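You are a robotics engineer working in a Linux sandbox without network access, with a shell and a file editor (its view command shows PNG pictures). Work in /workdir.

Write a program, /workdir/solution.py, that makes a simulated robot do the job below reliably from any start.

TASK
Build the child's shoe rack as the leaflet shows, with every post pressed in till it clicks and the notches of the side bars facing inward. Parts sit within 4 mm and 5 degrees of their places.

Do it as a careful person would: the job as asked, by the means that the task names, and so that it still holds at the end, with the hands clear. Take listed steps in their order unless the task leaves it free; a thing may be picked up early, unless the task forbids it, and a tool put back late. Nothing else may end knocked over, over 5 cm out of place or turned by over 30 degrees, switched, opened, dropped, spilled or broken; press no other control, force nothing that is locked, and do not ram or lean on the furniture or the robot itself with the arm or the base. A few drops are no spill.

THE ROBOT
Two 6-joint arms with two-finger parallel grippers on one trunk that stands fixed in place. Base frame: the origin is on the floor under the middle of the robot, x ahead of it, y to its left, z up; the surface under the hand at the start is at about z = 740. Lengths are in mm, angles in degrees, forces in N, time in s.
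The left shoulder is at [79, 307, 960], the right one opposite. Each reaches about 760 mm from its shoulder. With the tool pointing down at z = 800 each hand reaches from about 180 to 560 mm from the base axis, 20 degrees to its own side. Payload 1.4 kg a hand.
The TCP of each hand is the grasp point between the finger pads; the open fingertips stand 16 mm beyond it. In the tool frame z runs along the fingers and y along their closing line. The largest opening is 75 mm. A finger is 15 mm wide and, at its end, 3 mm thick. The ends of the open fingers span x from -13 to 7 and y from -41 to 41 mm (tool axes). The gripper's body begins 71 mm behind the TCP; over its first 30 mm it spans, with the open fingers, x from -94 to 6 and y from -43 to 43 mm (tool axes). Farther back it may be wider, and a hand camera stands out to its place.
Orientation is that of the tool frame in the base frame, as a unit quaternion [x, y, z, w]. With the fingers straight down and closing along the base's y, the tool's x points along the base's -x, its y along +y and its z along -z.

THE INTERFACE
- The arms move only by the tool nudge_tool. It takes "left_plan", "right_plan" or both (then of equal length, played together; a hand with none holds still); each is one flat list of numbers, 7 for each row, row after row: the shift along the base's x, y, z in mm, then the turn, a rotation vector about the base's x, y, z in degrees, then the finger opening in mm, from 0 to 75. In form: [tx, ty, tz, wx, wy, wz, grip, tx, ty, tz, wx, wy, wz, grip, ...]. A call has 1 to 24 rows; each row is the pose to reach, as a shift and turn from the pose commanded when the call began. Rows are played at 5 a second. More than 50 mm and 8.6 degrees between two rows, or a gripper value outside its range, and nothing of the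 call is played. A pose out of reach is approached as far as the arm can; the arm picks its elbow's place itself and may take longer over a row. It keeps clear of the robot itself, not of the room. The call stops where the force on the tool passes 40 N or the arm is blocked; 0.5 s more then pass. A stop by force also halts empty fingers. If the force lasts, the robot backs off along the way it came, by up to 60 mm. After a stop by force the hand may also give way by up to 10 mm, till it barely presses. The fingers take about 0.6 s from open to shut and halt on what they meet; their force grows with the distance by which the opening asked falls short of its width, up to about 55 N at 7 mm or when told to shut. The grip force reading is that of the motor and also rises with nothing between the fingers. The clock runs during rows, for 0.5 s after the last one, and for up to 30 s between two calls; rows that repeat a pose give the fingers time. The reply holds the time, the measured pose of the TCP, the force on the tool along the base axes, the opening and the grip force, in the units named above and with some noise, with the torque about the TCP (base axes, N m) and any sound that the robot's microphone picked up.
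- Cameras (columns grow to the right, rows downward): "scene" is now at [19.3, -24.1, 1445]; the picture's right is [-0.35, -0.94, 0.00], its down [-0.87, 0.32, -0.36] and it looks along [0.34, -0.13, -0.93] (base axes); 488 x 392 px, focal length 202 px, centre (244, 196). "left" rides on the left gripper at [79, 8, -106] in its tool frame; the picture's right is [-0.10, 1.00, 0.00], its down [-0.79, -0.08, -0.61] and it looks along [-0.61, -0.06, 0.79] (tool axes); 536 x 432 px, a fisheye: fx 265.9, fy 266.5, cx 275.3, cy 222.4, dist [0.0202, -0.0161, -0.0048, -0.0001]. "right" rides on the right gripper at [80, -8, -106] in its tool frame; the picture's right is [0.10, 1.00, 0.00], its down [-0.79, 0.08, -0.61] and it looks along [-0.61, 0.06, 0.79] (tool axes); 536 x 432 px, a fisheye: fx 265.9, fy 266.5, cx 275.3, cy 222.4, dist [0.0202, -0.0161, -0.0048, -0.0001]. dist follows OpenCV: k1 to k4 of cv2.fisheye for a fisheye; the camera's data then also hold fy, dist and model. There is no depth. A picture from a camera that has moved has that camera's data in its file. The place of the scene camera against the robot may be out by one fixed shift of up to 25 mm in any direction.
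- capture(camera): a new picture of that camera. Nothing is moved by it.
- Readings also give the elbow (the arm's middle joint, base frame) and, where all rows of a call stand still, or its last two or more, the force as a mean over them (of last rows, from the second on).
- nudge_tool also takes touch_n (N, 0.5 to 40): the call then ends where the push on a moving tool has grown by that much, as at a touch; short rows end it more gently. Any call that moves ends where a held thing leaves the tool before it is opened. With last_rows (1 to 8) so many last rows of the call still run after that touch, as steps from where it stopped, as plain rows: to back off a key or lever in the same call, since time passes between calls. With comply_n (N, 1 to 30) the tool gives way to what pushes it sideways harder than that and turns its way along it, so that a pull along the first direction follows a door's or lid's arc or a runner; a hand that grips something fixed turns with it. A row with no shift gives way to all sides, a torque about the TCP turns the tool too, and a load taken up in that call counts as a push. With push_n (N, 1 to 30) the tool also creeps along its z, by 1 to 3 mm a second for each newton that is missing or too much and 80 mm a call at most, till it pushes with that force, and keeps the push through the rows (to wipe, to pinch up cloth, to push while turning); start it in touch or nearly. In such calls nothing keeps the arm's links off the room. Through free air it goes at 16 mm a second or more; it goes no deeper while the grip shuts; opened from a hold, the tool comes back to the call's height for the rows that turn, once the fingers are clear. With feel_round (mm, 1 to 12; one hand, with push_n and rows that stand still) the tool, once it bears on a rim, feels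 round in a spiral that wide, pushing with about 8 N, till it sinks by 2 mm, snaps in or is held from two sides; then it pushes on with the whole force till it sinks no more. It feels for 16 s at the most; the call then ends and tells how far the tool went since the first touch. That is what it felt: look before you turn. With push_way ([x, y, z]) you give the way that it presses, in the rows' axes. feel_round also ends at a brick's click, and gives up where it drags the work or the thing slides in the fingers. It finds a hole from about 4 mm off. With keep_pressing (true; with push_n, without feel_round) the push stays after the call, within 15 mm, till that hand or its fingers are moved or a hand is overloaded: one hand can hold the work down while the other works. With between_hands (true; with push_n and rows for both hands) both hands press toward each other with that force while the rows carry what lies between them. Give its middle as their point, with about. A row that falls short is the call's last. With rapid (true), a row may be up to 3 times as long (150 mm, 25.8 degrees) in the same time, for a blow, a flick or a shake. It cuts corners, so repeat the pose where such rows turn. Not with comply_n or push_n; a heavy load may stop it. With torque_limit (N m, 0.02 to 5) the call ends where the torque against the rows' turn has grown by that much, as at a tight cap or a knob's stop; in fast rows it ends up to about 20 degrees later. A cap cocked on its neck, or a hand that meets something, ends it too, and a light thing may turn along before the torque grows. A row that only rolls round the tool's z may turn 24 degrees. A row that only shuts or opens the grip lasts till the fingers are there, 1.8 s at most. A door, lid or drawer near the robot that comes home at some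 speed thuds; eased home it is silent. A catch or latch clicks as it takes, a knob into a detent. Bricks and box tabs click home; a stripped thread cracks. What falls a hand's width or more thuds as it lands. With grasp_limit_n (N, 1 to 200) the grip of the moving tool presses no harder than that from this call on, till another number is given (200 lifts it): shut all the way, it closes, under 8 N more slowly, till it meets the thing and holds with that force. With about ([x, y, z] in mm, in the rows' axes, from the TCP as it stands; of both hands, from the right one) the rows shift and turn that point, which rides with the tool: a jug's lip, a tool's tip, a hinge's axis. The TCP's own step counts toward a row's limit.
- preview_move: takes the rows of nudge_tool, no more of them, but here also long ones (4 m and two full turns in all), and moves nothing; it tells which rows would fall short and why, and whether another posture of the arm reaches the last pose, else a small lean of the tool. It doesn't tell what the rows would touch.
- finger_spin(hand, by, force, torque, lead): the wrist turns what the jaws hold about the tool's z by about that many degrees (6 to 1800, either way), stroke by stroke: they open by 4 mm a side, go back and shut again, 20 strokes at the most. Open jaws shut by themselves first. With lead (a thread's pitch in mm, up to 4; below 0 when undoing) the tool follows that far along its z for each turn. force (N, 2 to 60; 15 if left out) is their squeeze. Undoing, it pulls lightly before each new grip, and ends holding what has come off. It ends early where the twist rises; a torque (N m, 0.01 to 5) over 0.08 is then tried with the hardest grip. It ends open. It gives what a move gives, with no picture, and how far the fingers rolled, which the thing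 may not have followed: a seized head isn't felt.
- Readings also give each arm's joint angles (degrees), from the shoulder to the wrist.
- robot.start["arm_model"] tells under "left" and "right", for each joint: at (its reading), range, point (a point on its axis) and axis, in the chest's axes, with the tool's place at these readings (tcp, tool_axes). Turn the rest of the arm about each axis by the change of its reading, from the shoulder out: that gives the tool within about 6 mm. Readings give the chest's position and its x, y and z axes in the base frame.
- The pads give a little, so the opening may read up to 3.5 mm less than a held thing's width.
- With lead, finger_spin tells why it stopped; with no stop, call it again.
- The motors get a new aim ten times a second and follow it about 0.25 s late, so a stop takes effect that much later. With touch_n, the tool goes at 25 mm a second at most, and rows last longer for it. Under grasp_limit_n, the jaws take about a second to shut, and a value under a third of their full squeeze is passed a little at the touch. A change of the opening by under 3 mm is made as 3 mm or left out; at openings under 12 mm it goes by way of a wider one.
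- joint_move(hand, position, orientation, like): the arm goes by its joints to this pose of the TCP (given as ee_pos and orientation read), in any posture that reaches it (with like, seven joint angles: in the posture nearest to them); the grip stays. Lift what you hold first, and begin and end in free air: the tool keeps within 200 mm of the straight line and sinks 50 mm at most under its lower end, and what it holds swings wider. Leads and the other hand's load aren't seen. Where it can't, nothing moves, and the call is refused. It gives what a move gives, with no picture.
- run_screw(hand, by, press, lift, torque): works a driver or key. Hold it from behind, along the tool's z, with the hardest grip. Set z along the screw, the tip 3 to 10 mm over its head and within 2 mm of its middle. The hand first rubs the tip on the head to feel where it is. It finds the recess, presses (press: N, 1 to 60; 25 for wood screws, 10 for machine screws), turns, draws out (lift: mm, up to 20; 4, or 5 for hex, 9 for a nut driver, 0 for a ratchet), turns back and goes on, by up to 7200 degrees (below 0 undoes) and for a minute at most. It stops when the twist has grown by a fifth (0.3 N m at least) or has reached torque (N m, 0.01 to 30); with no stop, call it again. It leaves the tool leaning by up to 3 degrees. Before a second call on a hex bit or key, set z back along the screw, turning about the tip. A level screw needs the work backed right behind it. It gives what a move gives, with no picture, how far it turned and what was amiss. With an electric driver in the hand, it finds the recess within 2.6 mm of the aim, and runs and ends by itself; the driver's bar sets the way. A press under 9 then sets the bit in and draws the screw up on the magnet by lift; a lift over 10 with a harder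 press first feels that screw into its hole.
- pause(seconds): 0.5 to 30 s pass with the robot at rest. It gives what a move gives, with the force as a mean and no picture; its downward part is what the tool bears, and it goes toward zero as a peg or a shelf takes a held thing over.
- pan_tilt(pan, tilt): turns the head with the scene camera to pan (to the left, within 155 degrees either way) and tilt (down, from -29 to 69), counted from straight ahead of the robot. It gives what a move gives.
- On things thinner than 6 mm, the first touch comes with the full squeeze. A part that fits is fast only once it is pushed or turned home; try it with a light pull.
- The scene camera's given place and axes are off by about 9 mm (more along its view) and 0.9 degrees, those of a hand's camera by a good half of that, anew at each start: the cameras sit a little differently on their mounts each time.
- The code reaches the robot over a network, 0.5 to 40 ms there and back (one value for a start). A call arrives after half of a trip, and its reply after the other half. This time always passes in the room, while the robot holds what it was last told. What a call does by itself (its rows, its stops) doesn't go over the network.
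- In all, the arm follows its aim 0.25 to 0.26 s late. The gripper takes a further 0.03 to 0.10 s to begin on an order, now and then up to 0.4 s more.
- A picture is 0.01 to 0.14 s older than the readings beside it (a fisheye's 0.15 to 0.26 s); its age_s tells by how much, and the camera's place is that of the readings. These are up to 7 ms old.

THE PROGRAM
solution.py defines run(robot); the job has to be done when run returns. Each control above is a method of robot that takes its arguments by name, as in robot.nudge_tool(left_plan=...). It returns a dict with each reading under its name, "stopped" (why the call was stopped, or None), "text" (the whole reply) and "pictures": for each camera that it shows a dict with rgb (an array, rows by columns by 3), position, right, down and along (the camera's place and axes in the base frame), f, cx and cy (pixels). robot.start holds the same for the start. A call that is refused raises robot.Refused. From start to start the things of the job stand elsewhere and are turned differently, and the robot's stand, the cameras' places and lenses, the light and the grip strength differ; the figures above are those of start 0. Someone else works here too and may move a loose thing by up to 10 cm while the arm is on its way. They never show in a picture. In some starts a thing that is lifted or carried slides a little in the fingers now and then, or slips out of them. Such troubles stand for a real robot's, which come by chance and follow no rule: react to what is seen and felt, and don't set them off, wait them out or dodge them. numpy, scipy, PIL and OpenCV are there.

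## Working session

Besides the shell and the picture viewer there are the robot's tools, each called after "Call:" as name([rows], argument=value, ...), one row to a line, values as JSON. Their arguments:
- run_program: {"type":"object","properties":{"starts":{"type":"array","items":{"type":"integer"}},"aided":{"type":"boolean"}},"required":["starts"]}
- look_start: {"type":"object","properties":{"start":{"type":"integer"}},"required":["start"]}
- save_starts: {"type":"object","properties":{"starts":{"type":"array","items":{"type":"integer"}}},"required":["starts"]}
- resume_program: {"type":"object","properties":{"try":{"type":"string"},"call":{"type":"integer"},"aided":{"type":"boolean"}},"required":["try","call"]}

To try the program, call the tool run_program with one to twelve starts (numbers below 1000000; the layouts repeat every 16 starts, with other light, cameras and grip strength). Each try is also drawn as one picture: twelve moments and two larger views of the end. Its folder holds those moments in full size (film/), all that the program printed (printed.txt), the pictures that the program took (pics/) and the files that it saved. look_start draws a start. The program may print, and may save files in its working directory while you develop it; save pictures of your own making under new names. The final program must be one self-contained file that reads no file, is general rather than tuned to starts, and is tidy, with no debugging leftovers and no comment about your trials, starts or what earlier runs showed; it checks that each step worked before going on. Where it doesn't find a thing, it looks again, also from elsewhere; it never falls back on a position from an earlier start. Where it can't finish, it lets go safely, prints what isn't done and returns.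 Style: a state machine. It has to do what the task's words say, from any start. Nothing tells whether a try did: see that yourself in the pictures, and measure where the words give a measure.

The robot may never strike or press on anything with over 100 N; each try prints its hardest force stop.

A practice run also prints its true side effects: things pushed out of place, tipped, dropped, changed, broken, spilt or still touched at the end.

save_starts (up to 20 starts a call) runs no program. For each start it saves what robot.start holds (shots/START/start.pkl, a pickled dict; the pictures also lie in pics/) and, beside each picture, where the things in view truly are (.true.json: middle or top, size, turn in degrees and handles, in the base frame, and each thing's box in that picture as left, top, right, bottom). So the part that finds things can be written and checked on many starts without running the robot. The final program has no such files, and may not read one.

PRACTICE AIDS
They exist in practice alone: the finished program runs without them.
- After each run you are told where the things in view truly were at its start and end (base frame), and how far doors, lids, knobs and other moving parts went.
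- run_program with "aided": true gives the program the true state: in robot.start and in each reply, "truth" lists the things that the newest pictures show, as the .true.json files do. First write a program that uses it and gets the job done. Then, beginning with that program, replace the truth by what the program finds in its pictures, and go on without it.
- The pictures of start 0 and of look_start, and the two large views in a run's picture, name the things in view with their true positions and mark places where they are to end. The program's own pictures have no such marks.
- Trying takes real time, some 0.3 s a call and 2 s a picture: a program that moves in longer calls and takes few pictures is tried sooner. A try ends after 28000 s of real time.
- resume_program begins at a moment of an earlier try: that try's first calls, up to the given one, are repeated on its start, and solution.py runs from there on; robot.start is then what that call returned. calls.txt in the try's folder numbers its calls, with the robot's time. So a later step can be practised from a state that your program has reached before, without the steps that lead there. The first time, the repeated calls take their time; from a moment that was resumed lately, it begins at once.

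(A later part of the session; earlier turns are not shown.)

Call:
run_program(starts=[424,425,426,427,428,429,430,431,432,434,435,438])

```text
start 424: the program ran to its end; ended at 961 s after 634 calls; force stops 0; side effects: none; picture: runs/040_start424/film.png
truly, at the start (base frame, mm): bottom shelf middle [409.0, 1.0, 753.0], turned -94.0 degrees; middle side bar middle [347.0, 482.0, 760.0], turned -41.0 degrees; middle side bar middle [367.0, 289.0, 760.0], turned -91.0 degrees; rack rail middle [424.0, -223.0, 758.0], turned -1.0 degrees; rack rail middle [424.0, -263.0, 758.0], turned -1.0 degrees; rack rail middle [423.0, -303.0, 758.0], turned -1.0 degrees; top side bar middle [364.0, 351.0, 759.0], turned -95.0 degrees; top side bar middle [589.0, 109.0, 759.0], turned -146.0 degrees; rack rail middle [423.0, -343.0, 758.0], turned -1.0 degrees; rack rail middle [422.0, -383.0, 758.0], turned -1.0 degrees; rack rail middle [421.0, -423.0, 758.0], turned -1.0 degrees; rack post middle [554.0, 410.0, 807.0], turned -103.0 degrees; rack post middle [543.0, 361.0, 807.0], turned -103.0 degrees; rack post middle [532.0, 312.0, 807.0], turned -103.0 degrees; rack post middle [521.0, 264.0, 807.0], turned -103.0 degrees; rack post middle [603.0, 399.0, 807.0], turned -103.0 degrees
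truly, at the end (base frame, mm): bottom shelf middle [409.0, -3.0, 753.0], turned -94.0 degrees; middle side bar middle [420.0, 152.0, 868.0], turned -94.0 degrees; middle side bar middle [399.0, -158.0, 868.0], turned 86.0 degrees; rack rail middle [410.0, -5.0, 996.0], turned 86.0 degrees; rack rail middle [370.0, 0.0, 874.0], turned 86.0 degrees; rack rail middle [370.0, -4.0, 996.0], turned 86.0 degrees; top side bar middle [421.0, 153.0, 989.0], turned -94.0 degrees; top side bar middle [399.0, -160.0, 989.0], turned 86.0 degrees; rack rail middle [450.0, -4.0, 996.0], turned 86.0 degrees; rack rail middle [410.0, -2.0, 874.0], turned 86.0 degrees; rack rail middle [450.0, -5.0, 874.0], turned 86.0 degrees; rack post middle [327.0, -153.0, 807.0], turned 131.0 degrees; rack post middle [348.0, 157.0, 807.0], turned -124.0 degrees; rack post middle [471.0, -163.0, 807.0], turned -170.0 degrees; rack post middle [492.0, 147.0, 807.0], turned -79.0 degrees; rack post middle [327.0, -154.0, 929.0], turned -123.0 degrees
lower far right post: stopped in row 6 (left hand): the arm was blocked; the commanded pose is now the measured one
The rack is built.

start 425: the program ran to its end; ended at 988 s after 653 calls; force stops 0; side effects: none; picture: runs/040_start425/film.png
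truly, at the start (base frame, mm): bottom shelf middle [429.0, -1.0, 753.0], turned -74.0 degrees; middle side bar middle [442.0, 485.0, 760.0], turned -170.0 degrees; middle side bar middle [345.0, 290.0, 760.0], turned 93.0 degrees; rack rail middle [413.0, -225.0, 758.0], turned 0.0 degrees; rack rail middle [413.0, -265.0, 758.0], turned 0.0 degrees; rack rail middle [413.0, -305.0, 758.0], turned 0.0 degrees; top side bar middle [380.0, 359.0, 759.0], turned -86.0 degrees; top side bar middle [344.0, 240.0, 759.0], turned 90.0 degrees; rack rail middle [413.0, -345.0, 758.0], turned 0.0 degrees; rack rail middle [413.0, -385.0, 758.0], turned 0.0 degrees; rack rail middle [412.0, -425.0, 758.0], turned 0.0 degrees; rack post middle [536.0, 411.0, 807.0], turned -96.0 degrees; rack post middle [530.0, 361.0, 807.0], turned -96.0 degrees; rack post middle [525.0, 312.0, 807.0], turned -96.0 degrees; rack post middle [520.0, 262.0, 807.0], turned -96.0 degrees; rack post middle [585.0, 406.0, 807.0], turned -96.0 degrees
truly, at the end (base frame, mm): bottom shelf middle [428.0, -1.0, 753.0], turned -74.0 degrees; middle side bar middle [387.0, 149.0, 868.0], turned -74.0 degrees; middle side bar middle [471.0, -150.0, 868.0], turned 106.0 degrees; rack rail middle [428.0, 0.0, 996.0], turned 106.0 degrees; rack rail middle [428.0, 0.0, 874.0], turned 106.0 degrees; rack rail middle [391.0, -12.0, 996.0], turned 106.0 degrees; top side bar middle [387.0, 149.0, 989.0], turned -74.0 degrees; top side bar middle [471.0, -151.0, 989.0], turned 106.0 degrees; rack rail middle [468.0, 9.0, 996.0], turned 106.0 degrees; rack rail middle [390.0, -11.0, 874.0], turned 106.0 degrees; rack rail middle [467.0, 9.0, 874.0], turned 106.0 degrees; rack post middle [401.0, -170.0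, 807.0], turned -164.0 degrees; rack post middle [317.0, 129.0, 807.0], turned -135.0 degrees; rack post middle [540.0, -131.0, 807.0], turned -179.0 degrees; rack post middle [456.0, 168.0, 807.0], turned -74.0 degrees; rack post middle [402.0, -170.0, 929.0], turned -119.0 degrees
lower far right post: stopped in row 8 (left hand): the arm was blocked; the commanded pose is now the measured one
upper near right post: stopped in row 9 (left hand): the arm was blocked; the commanded pose is now the measured one
The rack is built.

start 426: the program ran to its end; ended at 1087 s after 723 calls; force stops 0; side effects: none; picture: runs/040_start426/film.png
truly, at the start (base frame, mm): bottom shelf middle [390.0, -49.0, 753.0], turned -93.0 degrees; middle side bar middle [278.0, 316.0, 760.0], turned 83.0 degrees; middle side bar middle [245.0, 111.0, 760.0], turned -7.0 degrees; rack rail middle [371.0, -322.0, 758.0], turned 0.0 degrees; rack rail middle [371.0, -362.0, 758.0], turned 0.0 degrees; rack rail middle [371.0, -402.0, 758.0], turned 0.0 degrees; top side bar middle [296.0, 254.0, 759.0], turned -88.0 degrees; top side bar middle [530.0, -5.0, 759.0], turned 174.0 degrees; rack rail middle [371.0, -442.0, 758.0], turned 0.0 degrees; rack rail middle [370.0, -482.0, 758.0], turned 0.0 degrees; rack rail middle [370.0, -522.0, 758.0], turned 0.0 degrees; rack post middle [471.0, 333.0, 807.0], turned -95.0 degrees; rack post middle [467.0, 283.0, 807.0], turned -95.0 degrees; rack post middle [463.0, 233.0, 807.0], turned -95.0 degrees; rack post middle [459.0, 183.0, 807.0], turned -95.0 degrees; rack post middle [521.0, 329.0, 807.0], turned -95.0 degrees
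truly, at the end (base frame, mm): bottom shelf middle [390.0, -49.0, 753.0], turned -93.0 degrees; middle side bar middle [383.0, -205.0, 868.0], turned 87.0 degrees; middle side bar middle [397.0, 105.0, 868.0], turned -92.0 degrees; rack rail middle [430.0, -52.0, 874.0], turned 87.0 degrees; rack rail middle [390.0, -49.0, 874.0], turned 87.0 degrees; rack rail middle [350.0, -46.0, 996.0], turned 87.0 degrees; top side bar middle [382.0, -205.0, 989.0], turned 87.0 degrees; top side bar middle [397.0, 106.0, 989.0], turned -93.0 degrees; rack rail middle [390.0, -48.0, 996.0], turned 87.0 degrees; rack rail middle [350.0, -48.0, 874.0], turned 87.0 degrees; rack rail middle [430.0, -50.0, 996.0], turned 87.0 degrees; rack post middle [311.0, -201.0, 807.0], turned -168.0 degrees; rack post middle [325.0, 109.0, 807.0], turned -137.0 degrees; rack post middle [468.0, 102.0, 807.0], turned -153.0 degrees; rack post middle [455.0, -207.0, 807.0], turned -63.0 degrees; rack post middle [325.0, 109.0, 929.0], turned -168.0 degrees
lower near right post, fit: the post and its seat are not seen well enough
upper near right post: stopped in row 6 (left hand): the arm was blocked; the commanded pose is now the measured one
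right top bar, pick: stopped in row 5 (right hand): the held thing left the tool; the commanded pose is now the measured one
right top bar, recover: the top bar has slipped out of the fingers
The rack is built.

start 427: the program ran to its end; ended at 972 s after 657 calls; force stops 0; side effects: none; picture: runs/040_start427/film.png
truly, at the start (base frame, mm): bottom shelf middle [469.0, -39.0, 753.0], turned -70.0 degrees; middle side bar middle [411.0, 423.0, 760.0], turned -61.0 degrees; middle side bar middle [428.0, 253.0, 760.0], turned 85.0 degrees; rack rail middle [460.0, -282.0, 758.0], turned 1.0 degrees; rack rail middle [461.0, -322.0, 758.0], turned 1.0 degrees; rack rail middle [462.0, -362.0, 758.0], turned 1.0 degrees; top side bar middle [395.0, 314.0, 759.0], turned -82.0 degrees; top side bar middle [419.0, 197.0, 759.0], turned 91.0 degrees; rack rail middle [463.0, -402.0, 758.0], turned 1.0 degrees; rack rail middle [463.0, -442.0, 758.0], turned 1.0 degrees; rack rail middle [464.0, -482.0, 758.0], turned 1.0 degrees; rack post middle [593.0, 373.0, 807.0], turned -104.0 degrees; rack post middle [581.0, 324.0, 807.0], turned -104.0 degrees; rack post middle [569.0, 276.0, 807.0], turned -104.0 degrees; rack post middle [557.0, 227.0, 807.0], turned -104.0 degrees; rack post middle [641.0, 361.0, 807.0], turned -104.0 degrees
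truly, at the end (base frame, mm): bottom shelf middle [469.0, -39.0, 753.0], turned -70.0 degrees; middle side bar middle [416.0, 106.0, 868.0], turned -70.0 degrees; middle side bar middle [522.0, -185.0, 868.0], turned 110.0 degrees; rack rail middle [506.0, -25.0, 996.0], turned -70.0 degrees; rack rail middle [506.0, -25.0, 874.0], turned -70.0 degrees; rack rail middle [470.0, -41.0, 996.0], turned 110.0 degrees; top side bar middle [416.0, 107.0, 989.0], turned -70.0 degrees; top side bar middle [523.0, -186.0, 989.0], turned 110.0 degrees; rack rail middle [431.0, -51.0, 996.0], turned 110.0 degrees; rack rail middle [469.0, -39.0, 874.0], turned 110.0 degrees; rack rail middle [431.0, -52.0, 874.0], turned 110.0 degrees; rack post middle [454.0, -210.0, 807.0], turned 94.0 degrees; rack post middle [348.0, 82.0, 807.0], turned -130.0 degrees; rack post middle [589.0, -160.0, 807.0], turned 154.0 degrees; rack post middle [455.0, -210.0, 929.0], turned 110.0 degrees; rack post middle [348.0, 82.0, 929.0], turned 170.0 degrees
The rack is built.

start 428: the program ran to its end; ended at 981 s after 662 calls; force stops 0; side effects: none; picture: runs/040_start428/film.png
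truly, at the start (base frame, mm): bottom shelf middle [351.0, 36.0, 753.0], turned 96.0 degrees; middle side bar middle [273.0, 462.0, 760.0], turned 21.0 degrees; middle side bar middle [236.0, 295.0, 760.0], turned 91.0 degrees; rack rail middle [316.0, -216.0, 758.0], turned 0.0 degrees; rack rail middle [316.0, -256.0, 758.0], turned 0.0 degrees; rack rail middle [316.0, -296.0, 758.0], turned 0.0 degrees; top side bar middle [257.0, 347.0, 759.0], turned -87.0 degrees; top side bar middle [270.0, 242.0, 759.0], turned 90.0 degrees; rack rail middle [316.0, -336.0, 758.0], turned 0.0 degrees; rack rail middle [316.0, -376.0, 758.0], turned 0.0 degrees; rack rail middle [315.0, -416.0, 758.0], turned 0.0 degrees; rack post middle [401.0, 416.0, 807.0], turned -90.0 degrees; rack post middle [402.0, 366.0, 807.0], turned -90.0 degrees; rack post middle [402.0, 316.0, 807.0], turned -90.0 degrees; rack post middle [402.0, 266.0, 807.0], turned -90.0 degrees; rack post middle [451.0, 416.0, 807.0], turned -90.0 degrees
truly, at the end (base frame, mm): bottom shelf middle [351.0, 36.0, 753.0], turned 96.0 degrees; middle side bar middle [334.0, 190.0, 868.0], turned -84.0 degrees; middle side bar middle [367.0, -118.0, 868.0], turned 96.0 degrees; rack rail middle [311.0, 32.0, 874.0], turned 96.0 degrees; rack rail middle [351.0, 35.0, 874.0], turned 96.0 degrees; rack rail middle [311.0, 29.0, 996.0], turned 96.0 degrees; top side bar middle [367.0, -120.0, 989.0], turned 96.0 degrees; top side bar middle [334.0, 192.0, 989.0], turned -84.0 degrees; rack rail middle [351.0, 34.0, 996.0], turned 96.0 degrees; rack rail middle [390.0, 41.0, 874.0], turned 96.0 degrees; rack rail middle [390.0, 38.0, 996.0], turned 96.0 degrees; rack post middle [296.0, -126.0, 807.0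], turned 141.0 degrees; rack post middle [405.0, 198.0, 807.0], turned -84.0 degrees; rack post middle [439.0, -110.0, 807.0], turned -99.0 degrees; rack post middle [262.0, 183.0, 807.0], turned 172.0 degrees; rack post middle [296.0, -127.0, 929.0], turned -173.0 degrees
upper far right post: stopped in row 6 (left hand): the arm was blocked; the commanded pose is now the measured one
The rack is built.

start 429: the program ran to its end; ended at 940 s after 620 calls; force stops 0; side effects: none; picture: runs/040_start429/film.png
truly, at the start (base frame, mm): bottom shelf middle [487.0, -35.0, 753.0], turned -91.0 degrees; middle side bar middle [409.0, 396.0, 760.0], turned -98.0 degrees; middle side bar middle [417.0, 205.0, 760.0], turned 98.0 degrees; rack rail middle [471.0, -276.0, 758.0], turned -1.0 degrees; rack rail middle [470.0, -316.0, 758.0], turned -1.0 degrees; rack rail middle [469.0, -356.0, 758.0], turned -1.0 degrees; top side bar middle [387.0, 327.0, 759.0], turned -88.0 degrees; top side bar middle [347.0, -8.0, 759.0], turned -16.0 degrees; rack rail middle [468.0, -396.0, 758.0], turned -1.0 degrees; rack rail middle [467.0, -436.0, 758.0], turned -1.0 degrees; rack rail middle [466.0, -476.0, 758.0], turned -1.0 degrees; rack post middle [556.0, 348.0, 807.0], turned -76.0 degrees; rack post middle [568.0, 300.0, 807.0], turned -76.0 degrees; rack post middle [580.0, 251.0, 807.0], turned -76.0 degrees; rack post middle [592.0, 203.0, 807.0], turned -76.0 degrees; rack post middle [605.0, 360.0, 807.0], turned -76.0 degrees
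truly, at the end (base frame, mm): bottom shelf middle [487.0, -35.0, 753.0], turned -91.0 degrees; middle side bar middle [490.0, 120.0, 868.0], turned -91.0 degrees; middle side bar middle [484.0, -190.0, 868.0], turned 89.0 degrees; rack rail middle [487.0, -34.0, 874.0], turned 89.0 degrees; rack rail middle [527.0, -36.0, 996.0], turned 89.0 degrees; rack rail middle [447.0, -35.0, 996.0], turned 89.0 degrees; top side bar middle [491.0, 120.0, 989.0], turned -91.0 degrees; top side bar middle [484.0, -191.0, 989.0], turned 89.0 degrees; rack rail middle [487.0, -36.0, 996.0], turned 89.0 degrees; rack rail middle [527.0, -35.0, 874.0], turned 89.0 degrees; rack rail middle [447.0, -33.0, 874.0], turned 89.0 degrees; rack post middle [556.0, -191.0, 807.0], turned 135.0 degrees; rack post middle [418.0, 121.0, 807.0], turned -76.0 degrees; rack post middle [412.0, -189.0, 807.0], turned -32.0 degrees; rack post middle [562.0, 119.0, 929.0], turned -91.0 degrees; rack post middle [556.0, -192.0, 929.0], turned 74.0 degrees
lower near right post: stopped in row 6 (left hand): the arm was blocked; the commanded pose is now the measured one
upper near right post: stopped in row 6 (left hand): the arm was blocked; the commanded pose is now the measured one
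The rack is built.

start 430: the program ran to its end; ended at 1059 s after 683 calls; force stops 0; side effects: none; picture: runs/040_start430/film.png
truly, at the start (base frame, mm): bottom shelf middle [438.0, 10.0, 753.0], turned -91.0 degrees; middle side bar middle [616.0, 365.0, 760.0], turned -178.0 degrees; middle side bar middle [353.0, 330.0, 760.0], turned 83.0 degrees; rack rail middle [417.0, -222.0, 758.0], turned 0.0 degrees; rack rail middle [417.0, -262.0, 758.0], turned 0.0 degrees; rack rail middle [418.0, -302.0, 758.0], turned 0.0 degrees; top side bar middle [363.0, 391.0, 759.0], turned -96.0 degrees; top side bar middle [370.0, 215.0, 759.0], turned 86.0 degrees; rack rail middle [418.0, -342.0, 758.0], turned 0.0 degrees; rack rail middle [418.0, -382.0, 758.0], turned 0.0 degrees; rack rail middle [418.0, -422.0, 758.0], turned 0.0 degrees; rack post middle [496.0, 401.0, 807.0], turned -84.0 degrees; rack post middle [501.0, 351.0, 807.0], turned -84.0 degrees; rack post middle [506.0, 301.0, 807.0], turned -84.0 degrees; rack post middle [511.0, 251.0, 807.0], turned -84.0 degrees; rack post middle [546.0, 406.0, 807.0], turned -84.0 degrees
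truly, at the end (base frame, mm): bottom shelf middle [438.0, 10.0, 753.0], turned -91.0 degrees; middle side bar middle [441.0, 165.0, 868.0], turned -91.0 degrees; middle side bar middle [434.0, -145.0, 868.0], turned 89.0 degrees; rack rail middle [478.0, 10.0, 874.0], turned 89.0 degrees; rack rail middle [438.0, 11.0, 874.0], turned 89.0 degrees; rack rail middle [398.0, 12.0, 996.0], turned 89.0 degrees; top side bar middle [434.0, -146.0, 989.0], turned 89.0 degrees; top side bar middle [441.0, 165.0, 989.0], turned -91.0 degrees; rack rail middle [437.0, 11.0, 996.0], turned 89.0 degrees; rack rail middle [398.0, 11.0, 874.0], turned 89.0 degrees; rack rail middle [477.0, 8.0, 996.0], turned 89.0 degrees; rack post middle [513.0, 163.0, 929.0], turned -91.0 degrees; rack post middle [506.0, -147.0, 929.0], turned 74.0 degrees; rack post middle [369.0, 167.0, 929.0], turned -76.0 degrees; rack post middle [362.0, -144.0, 929.0], turned -61.0 degrees; rack post middle [513.0, 163.0, 807.0], turned -61.0 degrees
lower far right post: stopped in row 7 (left hand): the arm was blocked; the commanded pose is now the measured one
The rack is built.

start 431: the program ran to its end; ended at 993 s after 655 calls; force stops 0; side effects: none; picture: runs/040_start431/film.png
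truly, at the start (base frame, mm): bottom shelf middle [375.0, 3.0, 753.0], turned -80.0 degrees; middle side bar middle [278.0, 487.0, 760.0], turned -53.0 degrees; middle side bar middle [310.0, 297.0, 760.0], turned 109.0 degrees; rack rail middle [364.0, -230.0, 758.0], turned 1.0 degrees; rack rail middle [364.0, -270.0, 758.0], turned 1.0 degrees; rack rail middle [365.0, -310.0, 758.0], turned 1.0 degrees; top side bar middle [321.0, 384.0, 759.0], turned 87.0 degrees; top side bar middle [321.0, 222.0, 759.0], turned 92.0 degrees; rack rail middle [365.0, -350.0, 758.0], turned 1.0 degrees; rack rail middle [366.0, -390.0, 758.0], turned 1.0 degrees; rack rail middle [367.0, -430.0, 758.0], turned 1.0 degrees; rack post middle [497.0, 386.0, 807.0], turned -105.0 degrees; rack post middle [484.0, 338.0, 807.0], turned -105.0 degrees; rack post middle [470.0, 290.0, 807.0], turned -105.0 degrees; rack post middle [457.0, 241.0, 807.0], turned -105.0 degrees; rack post middle [545.0, 373.0, 807.0], turned -105.0 degrees
truly, at the end (base frame, mm): bottom shelf middle [375.0, 3.0, 753.0], turned -80.0 degrees; middle side bar middle [349.0, 156.0, 868.0], turned -80.0 degrees; middle side bar middle [401.0, -150.0, 868.0], turned 100.0 degrees; rack rail middle [374.0, 4.0, 996.0], turned 99.0 degrees; rack rail middle [336.0, -4.0, 874.0], turned 99.0 degrees; rack rail middle [335.0, -3.0, 996.0], turned 99.0 degrees; top side bar middle [349.0, 156.0, 989.0], turned -80.0 degrees; top side bar middle [401.0, -151.0, 989.0], turned 100.0 degrees; rack rail middle [414.0, 10.0, 996.0], turned 99.0 degrees; rack rail middle [375.0, 3.0, 874.0], turned 100.0 degrees; rack rail middle [414.0, 9.0, 874.0], turned 99.0 degrees; rack post middle [330.0, -162.0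, 807.0], turned -170.0 degrees; rack post middle [278.0, 144.0, 807.0], turned -95.0 degrees; rack post middle [472.0, -138.0, 807.0], turned 145.0 degrees; rack post middle [472.0, -138.0, 929.0], turned -65.0 degrees; rack post middle [330.0, -162.0, 929.0], turned -96.0 degrees
lower far right post: stopped in row 6 (left hand): the arm was blocked; the commanded pose is now the measured one
lower near right post, fit: the post and its seat are not seen well enough
upper far right post: stopped in row 6 (left hand): the arm was blocked; the commanded pose is now the measured one
The rack is built.

start 432: the program ran to its end; ended at 1175 s after 793 calls; force stops 1, the hardest at 44 N; side effects: none; picture: runs/040_start432/film.png
truly, at the start (base frame, mm): bottom shelf middle [357.0, -115.0, 753.0], turned -89.0 degrees; middle side bar middle [251.0, 298.0, 760.0], turned -92.0 degrees; middle side bar middle [241.0, 139.0, 760.0], turned 96.0 degrees; rack rail middle [325.0, -359.0, 758.0], turned 0.0 degrees; rack rail middle [325.0, -399.0, 758.0], turned 0.0 degrees; rack rail middle [325.0, -439.0, 758.0], turned 0.0 degrees; top side bar middle [241.0, 203.0, 759.0], turned -85.0 degrees; top side bar middle [287.0, 86.0, 759.0], turned 88.0 degrees; rack rail middle [325.0, -479.0, 758.0], turned 0.0 degrees; rack rail middle [325.0, -519.0, 758.0], turned 0.0 degrees; rack rail middle [325.0, -559.0, 758.0], turned 0.0 degrees; rack post middle [415.0, 274.0, 807.0], turned -87.0 degrees; rack post middle [417.0, 224.0, 807.0], turned -87.0 degrees; rack post middle [420.0, 174.0, 807.0], turned -87.0 degrees; rack post middle [422.0, 124.0, 807.0], turned -87.0 degrees; rack post middle [465.0, 276.0, 807.0], turned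 -87.0 degrees
truly, at the end (base frame, mm): bottom shelf middle [357.0, -115.0, 753.0], turned -89.0 degrees; middle side bar middle [354.0, 40.0, 868.0], turned -89.0 degrees; middle side bar middle [359.0, -271.0, 868.0], turned 91.0 degrees; rack rail middle [317.0, -115.0, 874.0], turned 91.0 degrees; rack rail middle [356.0, -114.0, 874.0], turned 91.0 degrees; rack rail middle [316.0, -114.0, 996.0], turned 91.0 degrees; top side bar middle [359.0, -271.0, 989.0], turned 91.0 degrees; top side bar middle [354.0, 40.0, 989.0], turned -89.0 degrees; rack rail middle [356.0, -115.0, 996.0], turned 91.0 degrees; rack rail middle [396.0, -114.0, 874.0], turned 91.0 degrees; rack rail middle [396.0, -113.0, 996.0], turned 91.0 degrees; rack post middle [282.0, 38.0, 807.0], turned 165.0 degrees; rack post middle [426.0, 41.0, 929.0], turned -134.0 degrees; rack post middle [431.0, -269.0, 807.0], turned -43.0 degrees; rack post middle [426.0, 41.0, 807.0], turned -89.0 degrees; rack post middle [282.0, 39.0, 929.0], turned -148.0 degrees
lower far left post, pick: the middle bar has been moved
lower far right post, fit: the post and its seat are not seen well enough
lower far right post, review: the shelf is not where it was
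lower near left post, fit: the post and its seat are not seen well enough
left middle bar, fit: the middle bar or the shelf has moved
lower far rail, set_down: stopped in row 7 (right hand): the force on the tool passed its limit at 44 N (the readings are from after the stop); the commanded pose is now the measured one
The rack is built.

start 434: the program ran to its end; ended at 1004 s after 674 calls; force stops 0; side effects: none; picture: runs/040_start434/film.png
truly, at the start (base frame, mm): bottom shelf middle [369.0, 33.0, 753.0], turned -86.0 degrees; middle side bar middle [289.0, 489.0, 760.0], turned 66.0 degrees; middle side bar middle [244.0, 280.0, 760.0], turned 72.0 degrees; rack rail middle [324.0, -202.0, 758.0], turned -2.0 degrees; rack rail middle [323.0, -242.0, 758.0], turned -2.0 degrees; rack rail middle [322.0, -282.0, 758.0], turned -2.0 degrees; top side bar middle [242.0, 395.0, 759.0], turned -85.0 degrees; top side bar middle [214.0, 43.0, 759.0], turned -1.0 degrees; rack rail middle [321.0, -322.0, 758.0], turned -2.0 degrees; rack rail middle [319.0, -362.0, 758.0], turned -2.0 degrees; rack rail middle [318.0, -402.0, 758.0], turned -2.0 degrees; rack post middle [440.0, 428.0, 807.0], turned -98.0 degrees; rack post middle [434.0, 379.0, 807.0], turned -98.0 degrees; rack post middle [427.0, 329.0, 807.0], turned -98.0 degrees; rack post middle [420.0, 279.0, 807.0], turned -98.0 degrees; rack post middle [490.0, 421.0, 807.0], turned -98.0 degrees
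truly, at the end (base frame, mm): bottom shelf middle [369.0, 33.0, 753.0], turned -86.0 degrees; middle side bar middle [379.0, -122.0, 868.0], turned 94.0 degrees; middle side bar middle [359.0, 187.0, 868.0], turned -86.0 degrees; rack rail middle [409.0, 36.0, 996.0], turned 94.0 degrees; rack rail middle [329.0, 30.0, 874.0], turned 94.0 degrees; rack rail middle [329.0, 30.0, 996.0], turned 94.0 degrees; top side bar middle [379.0, -123.0, 989.0], turned 94.0 degrees; top side bar middle [359.0, 188.0, 989.0], turned -86.0 degrees; rack rail middle [369.0, 33.0, 996.0], turned 94.0 degrees; rack rail middle [409.0, 35.0, 874.0], turned 94.0 degrees; rack rail middle [369.0, 33.0, 874.0], turned 94.0 degrees; rack post middle [307.0, -127.0, 807.0], turned 108.0 degrees; rack post middle [287.0, 183.0, 807.0], turned -101.0 degrees; rack post middle [451.0, -117.0, 807.0], turned -131.0 degrees; rack post middle [431.0, 192.0, 807.0], turned -146.0 degrees; rack post middle [307.0, -127.0, 929.0], turned -87.0 degrees
lower near right post, fit: the post and its seat are not seen well enough
lower near right post, fit: the post and its seat are not seen well enough
upper far right post: stopped in row 8 (left hand): the arm was blocked; the commanded pose is now the measured one
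The rack is built.

start 435: the program ran to its end; ended at 1085 s after 697 calls; force stops 1, the hardest at 47 N; side effects: none; picture: runs/040_start435/film.png
truly, at the start (base frame, mm): bottom shelf middle [451.0, -72.0, 753.0], turned -100.0 degrees; middle side bar middle [449.0, 381.0, 760.0], turned 29.0 degrees; middle side bar middle [415.0, 200.0, 760.0], turned 97.0 degrees; rack rail middle [475.0, -308.0, 758.0], turned 0.0 degrees; rack rail middle [475.0, -348.0, 758.0], turned 0.0 degrees; rack rail middle [475.0, -388.0, 758.0], turned 0.0 degrees; top side bar middle [677.0, 175.0, 759.0], turned -10.0 degrees; top side bar middle [414.0, 143.0, 759.0], turned 88.0 degrees; rack rail middle [475.0, -428.0, 758.0], turned 0.0 degrees; rack rail middle [475.0, -468.0, 758.0], turned 0.0 degrees; rack rail middle [475.0, -508.0, 758.0], turned 0.0 degrees; rack post middle [559.0, 310.0, 807.0], turned -92.0 degrees; rack post middle [558.0, 260.0, 807.0], turned -92.0 degrees; rack post middle [556.0, 210.0, 807.0], turned -92.0 degrees; rack post middle [554.0, 160.0, 807.0], turned -92.0 degrees; rack post middle [609.0, 308.0, 807.0], turned -92.0 degrees
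truly, at the end (base frame, mm): bottom shelf middle [451.0, -72.0, 753.0], turned -100.0 degrees; middle side bar middle [479.0, 80.0, 868.0], turned -100.0 degrees; middle side bar middle [423.0, -225.0, 868.0], turned 80.0 degrees; rack rail middle [412.0, -67.0, 996.0], turned 79.0 degrees; rack rail middle [491.0, -80.0, 874.0], turned 79.0 degrees; rack rail middle [451.0, -74.0, 996.0], turned 79.0 degrees; top side bar middle [480.0, 81.0, 989.0], turned -100.0 degrees; top side bar middle [423.0, -226.0, 989.0], turned 80.0 degrees; rack rail middle [490.0, -80.0, 996.0], turned 80.0 degrees; rack rail middle [451.0, -72.0, 874.0], turned 79.0 degrees; rack rail middle [412.0, -64.0, 874.0], turned 80.0 degrees; rack post middle [550.0, 67.0, 807.0], turned -71.0 degrees; rack post middle [408.0, 93.0, 807.0], turned -130.0 degrees; rack post middle [353.0, -212.0, 807.0], turned -130.0 degrees; rack post middle [495.0, -238.0, 807.0], turned -40.0 degrees; rack post middle [550.0, 68.0, 929.0], turned -101.0 degrees
lower near right post: stopped in row 6 (left hand): the arm was blocked; the commanded pose is now the measured one
upper far rail, lay: stopped in row 7 (right hand): the held thing left the tool; the commanded pose is now the measured one
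upper far rail, recover: the rail has slipped out of the fingers
upper far rail, review: the shelf is not where it was
upper near rail, reconsider: no hand can bring a rail there
upper near rail, reconsider: no hand can bring a rail there
upper near rail, reconsider: no hand can bring a rail there
upper near rail, reconsider: no hand can bring a rail there
upper near rail, pick: stopped in row 7 (right hand): the force on the tool passed its limit at 47 N (the readings are from after the stop); the commanded pose is now the measured one
upper near rail, reconsider: no hand can bring a rail there
The rack is built.

start 438: the program ran to its end; ended at 952 s after 640 calls; force stops 0; side effects: none; picture: runs/040_start438/film.png
truly, at the start (base frame, mm): bottom shelf middle [494.0, 57.0, 753.0], turned -91.0 degrees; middle side bar middle [427.0, 493.0, 760.0], turned 84.0 degrees; middle side bar middle [331.0, 82.0, 760.0], turned 167.0 degrees; rack rail middle [475.0, -158.0, 758.0], turned 0.0 degrees; rack rail middle [475.0, -198.0, 758.0], turned 0.0 degrees; rack rail middle [475.0, -238.0, 758.0], turned 0.0 degrees; top side bar middle [393.0, 428.0, 759.0], turned -97.0 degrees; top side bar middle [399.0, 326.0, 759.0], turned -64.0 degrees; rack rail middle [475.0, -278.0, 758.0], turned 0.0 degrees; rack rail middle [475.0, -318.0, 758.0], turned 0.0 degrees; rack rail middle [475.0, -358.0, 758.0], turned 0.0 degrees; rack post middle [571.0, 427.0, 807.0], turned -90.0 degrees; rack post middle [571.0, 377.0, 807.0], turned -90.0 degrees; rack post middle [571.0, 327.0, 807.0], turned -90.0 degrees; rack post middle [571.0, 277.0, 807.0], turned -90.0 degrees; rack post middle [621.0, 427.0, 807.0], turned -90.0 degrees
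truly, at the end (base frame, mm): bottom shelf middle [494.0, 57.0, 753.0], turned -91.0 degrees; middle side bar middle [490.0, -98.0, 868.0], turned 89.0 degrees; middle side bar middle [497.0, 212.0, 868.0], turned -91.0 degrees; rack rail middle [494.0, 55.0, 996.0], turned 89.0 degrees; rack rail middle [453.0, 59.0, 874.0], turned 89.0 degrees; rack rail middle [453.0, 56.0, 996.0], turned 89.0 degrees; top side bar middle [497.0, 213.0, 989.0], turned -91.0 degrees; top side bar middle [490.0, -99.0, 989.0], turned 89.0 degrees; rack rail middle [534.0, 55.0, 996.0], turned 89.0 degrees; rack rail middle [494.0, 56.0, 874.0], turned 89.0 degrees; rack rail middle [534.0, 57.0, 874.0], turned 89.0 degrees; rack post middle [418.0, -96.0, 807.0], turned -107.0 degrees; rack post middle [425.0, 214.0, 807.0], turned -91.0 degrees; rack post middle [562.0, -100.0, 807.0], turned 178.0 degrees; rack post middle [569.0, 210.0, 807.0], turned -61.0 degrees; rack post middle [569.0, 211.0, 929.0], turned -31.0 degrees
The rack is built.
```

```bash
cd /workdir; python - <<'EOF'
import numpy as np
R={424:((409,-3),[(420,152),(399,-158)],[(421,153),(399,-160)],[(370,0),(410,-2),(450,-5)],[(410,-5),(370,-4),(450,-4)]),
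425:((428,-1),[(387,149),(471,-150)],[(387,149),(471,-151)],[(428,0),(390,-11),(467,9)],[(428,0),(391,-12),(468,9)]),
426:((390,-49),[(397,105),(383,-205)],[(397,106),(382,-205)],[(430,-52),(390,-49),(350,-48)],[(350,-46),(390,-48),(430,-50)]),
427:((469,-39),[(416,106),(522,-185)],[(416,107),(523,-186)],[(506,-25),(469,-39),(431,-52)],[(506,-25),(470,-41),(431,-51)]),
428:((351,36),[(334,190),(367,-118)],[(334,192),(367,-120)],[(311,32),(351,35),(390,41)],[(311,29),(351,34),(390,38)]),
429:((487,-35),[(490,120),(484,-190)],[(491,120),(484,-191)],[(487,-34),(527,-35),(447,-33)],[(527,-36),(447,-35),(487,-36)]),
430:((438,10),[(441,165),(434,-145)],[(441,165),(434,-146)],[(478,10),(438,11),(398,11)],[(398,12),(437,11),(477,8)]),
431:((375,3),[(349,156),(401,-150)],[(349,156),(401,-151)],[(336,-4),(375,3),(414,9)],[(374,4),(335,-3),(414,10)]),
432:((357,-115),[(354,40),(359,-271)],[(354,40),(359,-271)],[(317,-115),(356,-114),(396,-114)],[(316,-114),(356,-115),(396,-113)]),
434:((369,33),[(359,187),(379,-122)],[(359,188),(379,-123)],[(329,30),(409,35),(369,33)],[(409,36),(329,30),(369,33)]),
435:((451,-72),[(479,80),(423,-225)],[(480,81),(423,-226)],[(491,-80),(451,-72),(412,-64)],[(412,-67),(451,-74),(490,-80)]),
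438:((494,57),[(497,212),(490,-98)],[(497,213),(490,-99)],[(453,59),(494,56),(534,57)],[(494,55),(453,56),(534,55)])}
for s,(sh,mb,tb,lo,up) in R.items():
    u=np.subtract(*mb); u=u/np.linalg.norm(u); M=np.array([u,[-u[1],u[0]]]); f=lambda P:(np.array(P)-sh)@M.T
    b=np.vstack([f(mb),f(tb)])-[[155,0],[-155,0]]*2; r=np.vstack([f(lo),f(up)]); r[:,1]-=np.round(r[:,1]/40.5)*40.5
    print(s,'worst %.1f'%np.linalg.norm(np.vstack([b,r]),axis=1).max(),end='; ')
import cv2,glob
t=[]
for s in R:
    im=cv2.imread(sorted(glob.glob(f'runs/040_start{s}/film/*.png'))[-1]); h,w=im.shape[:2]
    c=cv2.resize(im[int(.05*h):int(.62*h),int(.2*w):int(.85*w)],(480,338),interpolation=cv2.INTER_CUBIC); cv2.putText(c,str(s),(5,22),0,.8,(0,0,255),2); t.append(c)
cv2.imwrite('v/end040.png',np.vstack([np.hstack(t[i:i+4]) for i in (0,4,8)]))
EOF
echo; cmp solution.py runs/040_start438/solution.py && echo same; awk 'length>130' solution.py | wc -l
```

```text
424 worst 4.0; 425 worst 2.0; 426 worst 1.5; 427 worst 2.2; 428 worst 2.7; 429 worst 1.3; 430 worst 1.8; 431 worst 1.4; 432 worst 2.0; 434 worst 1.3; 435 worst 2.5; 438 worst 2.0; 
same
0
```

View /workdir/v/end040.png

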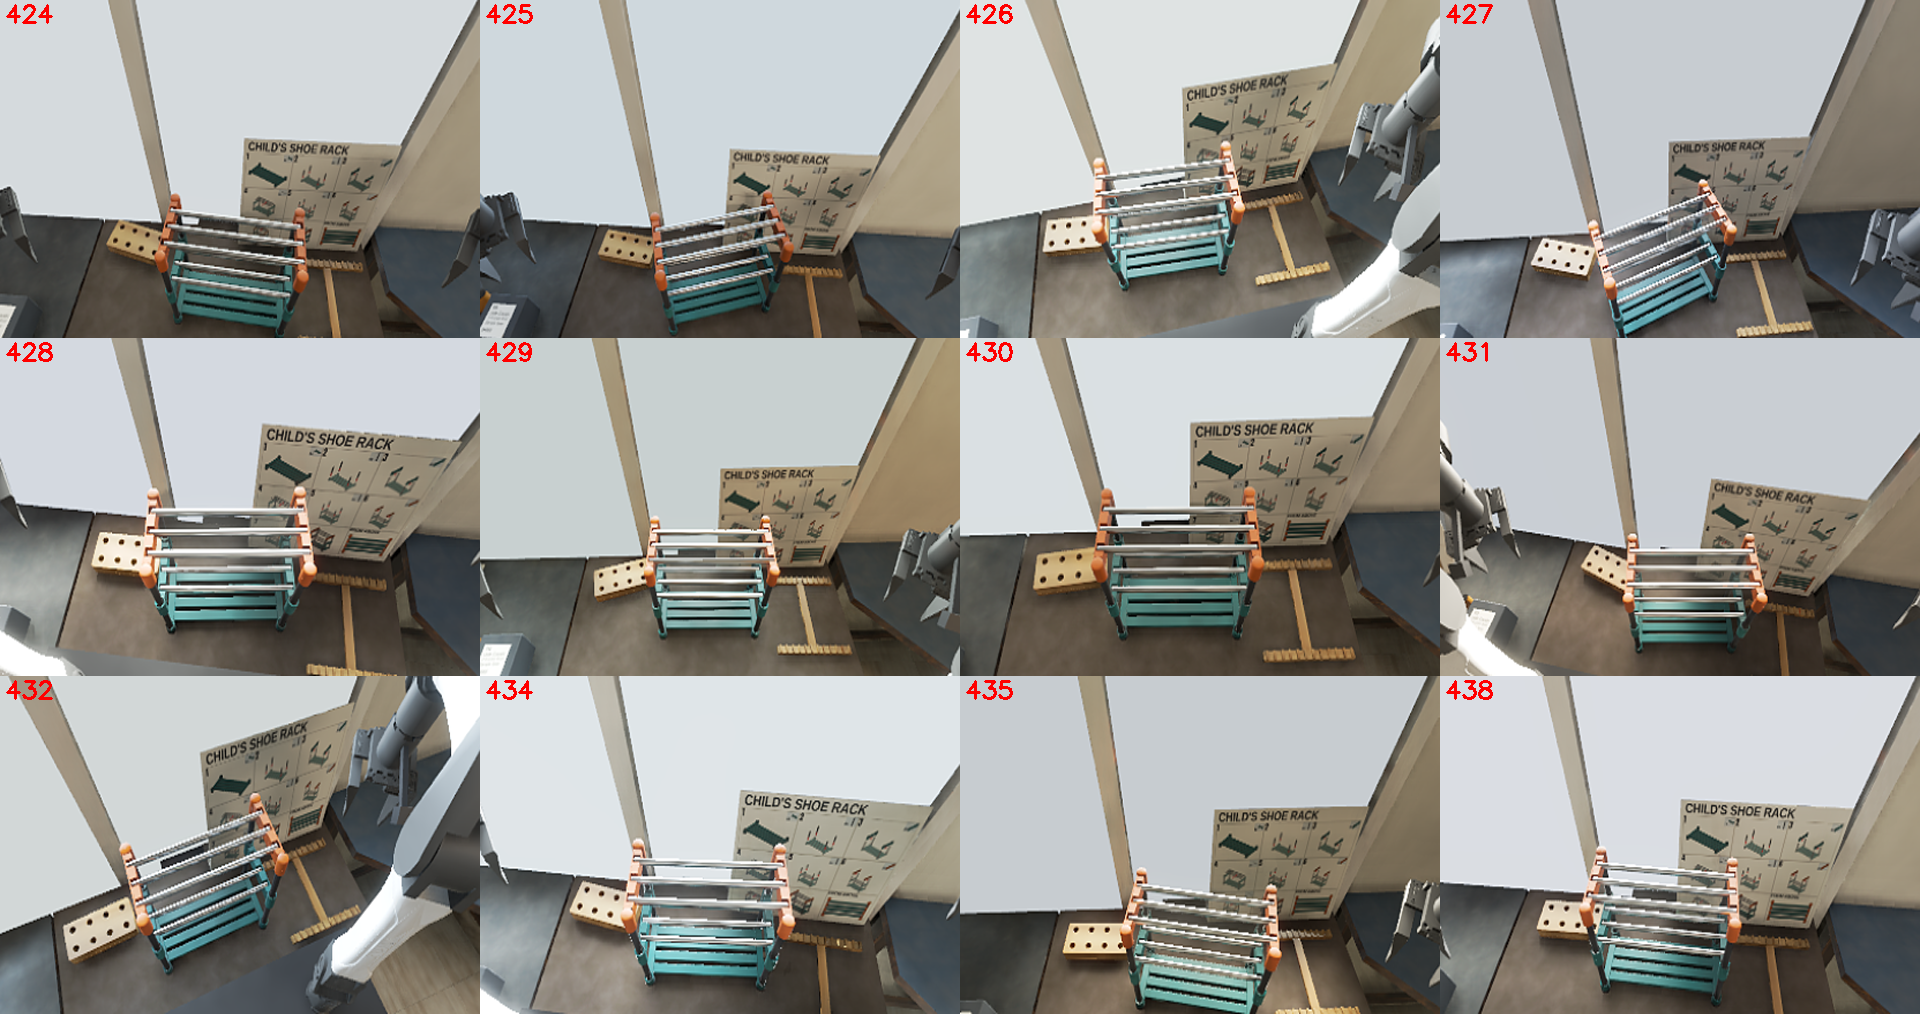

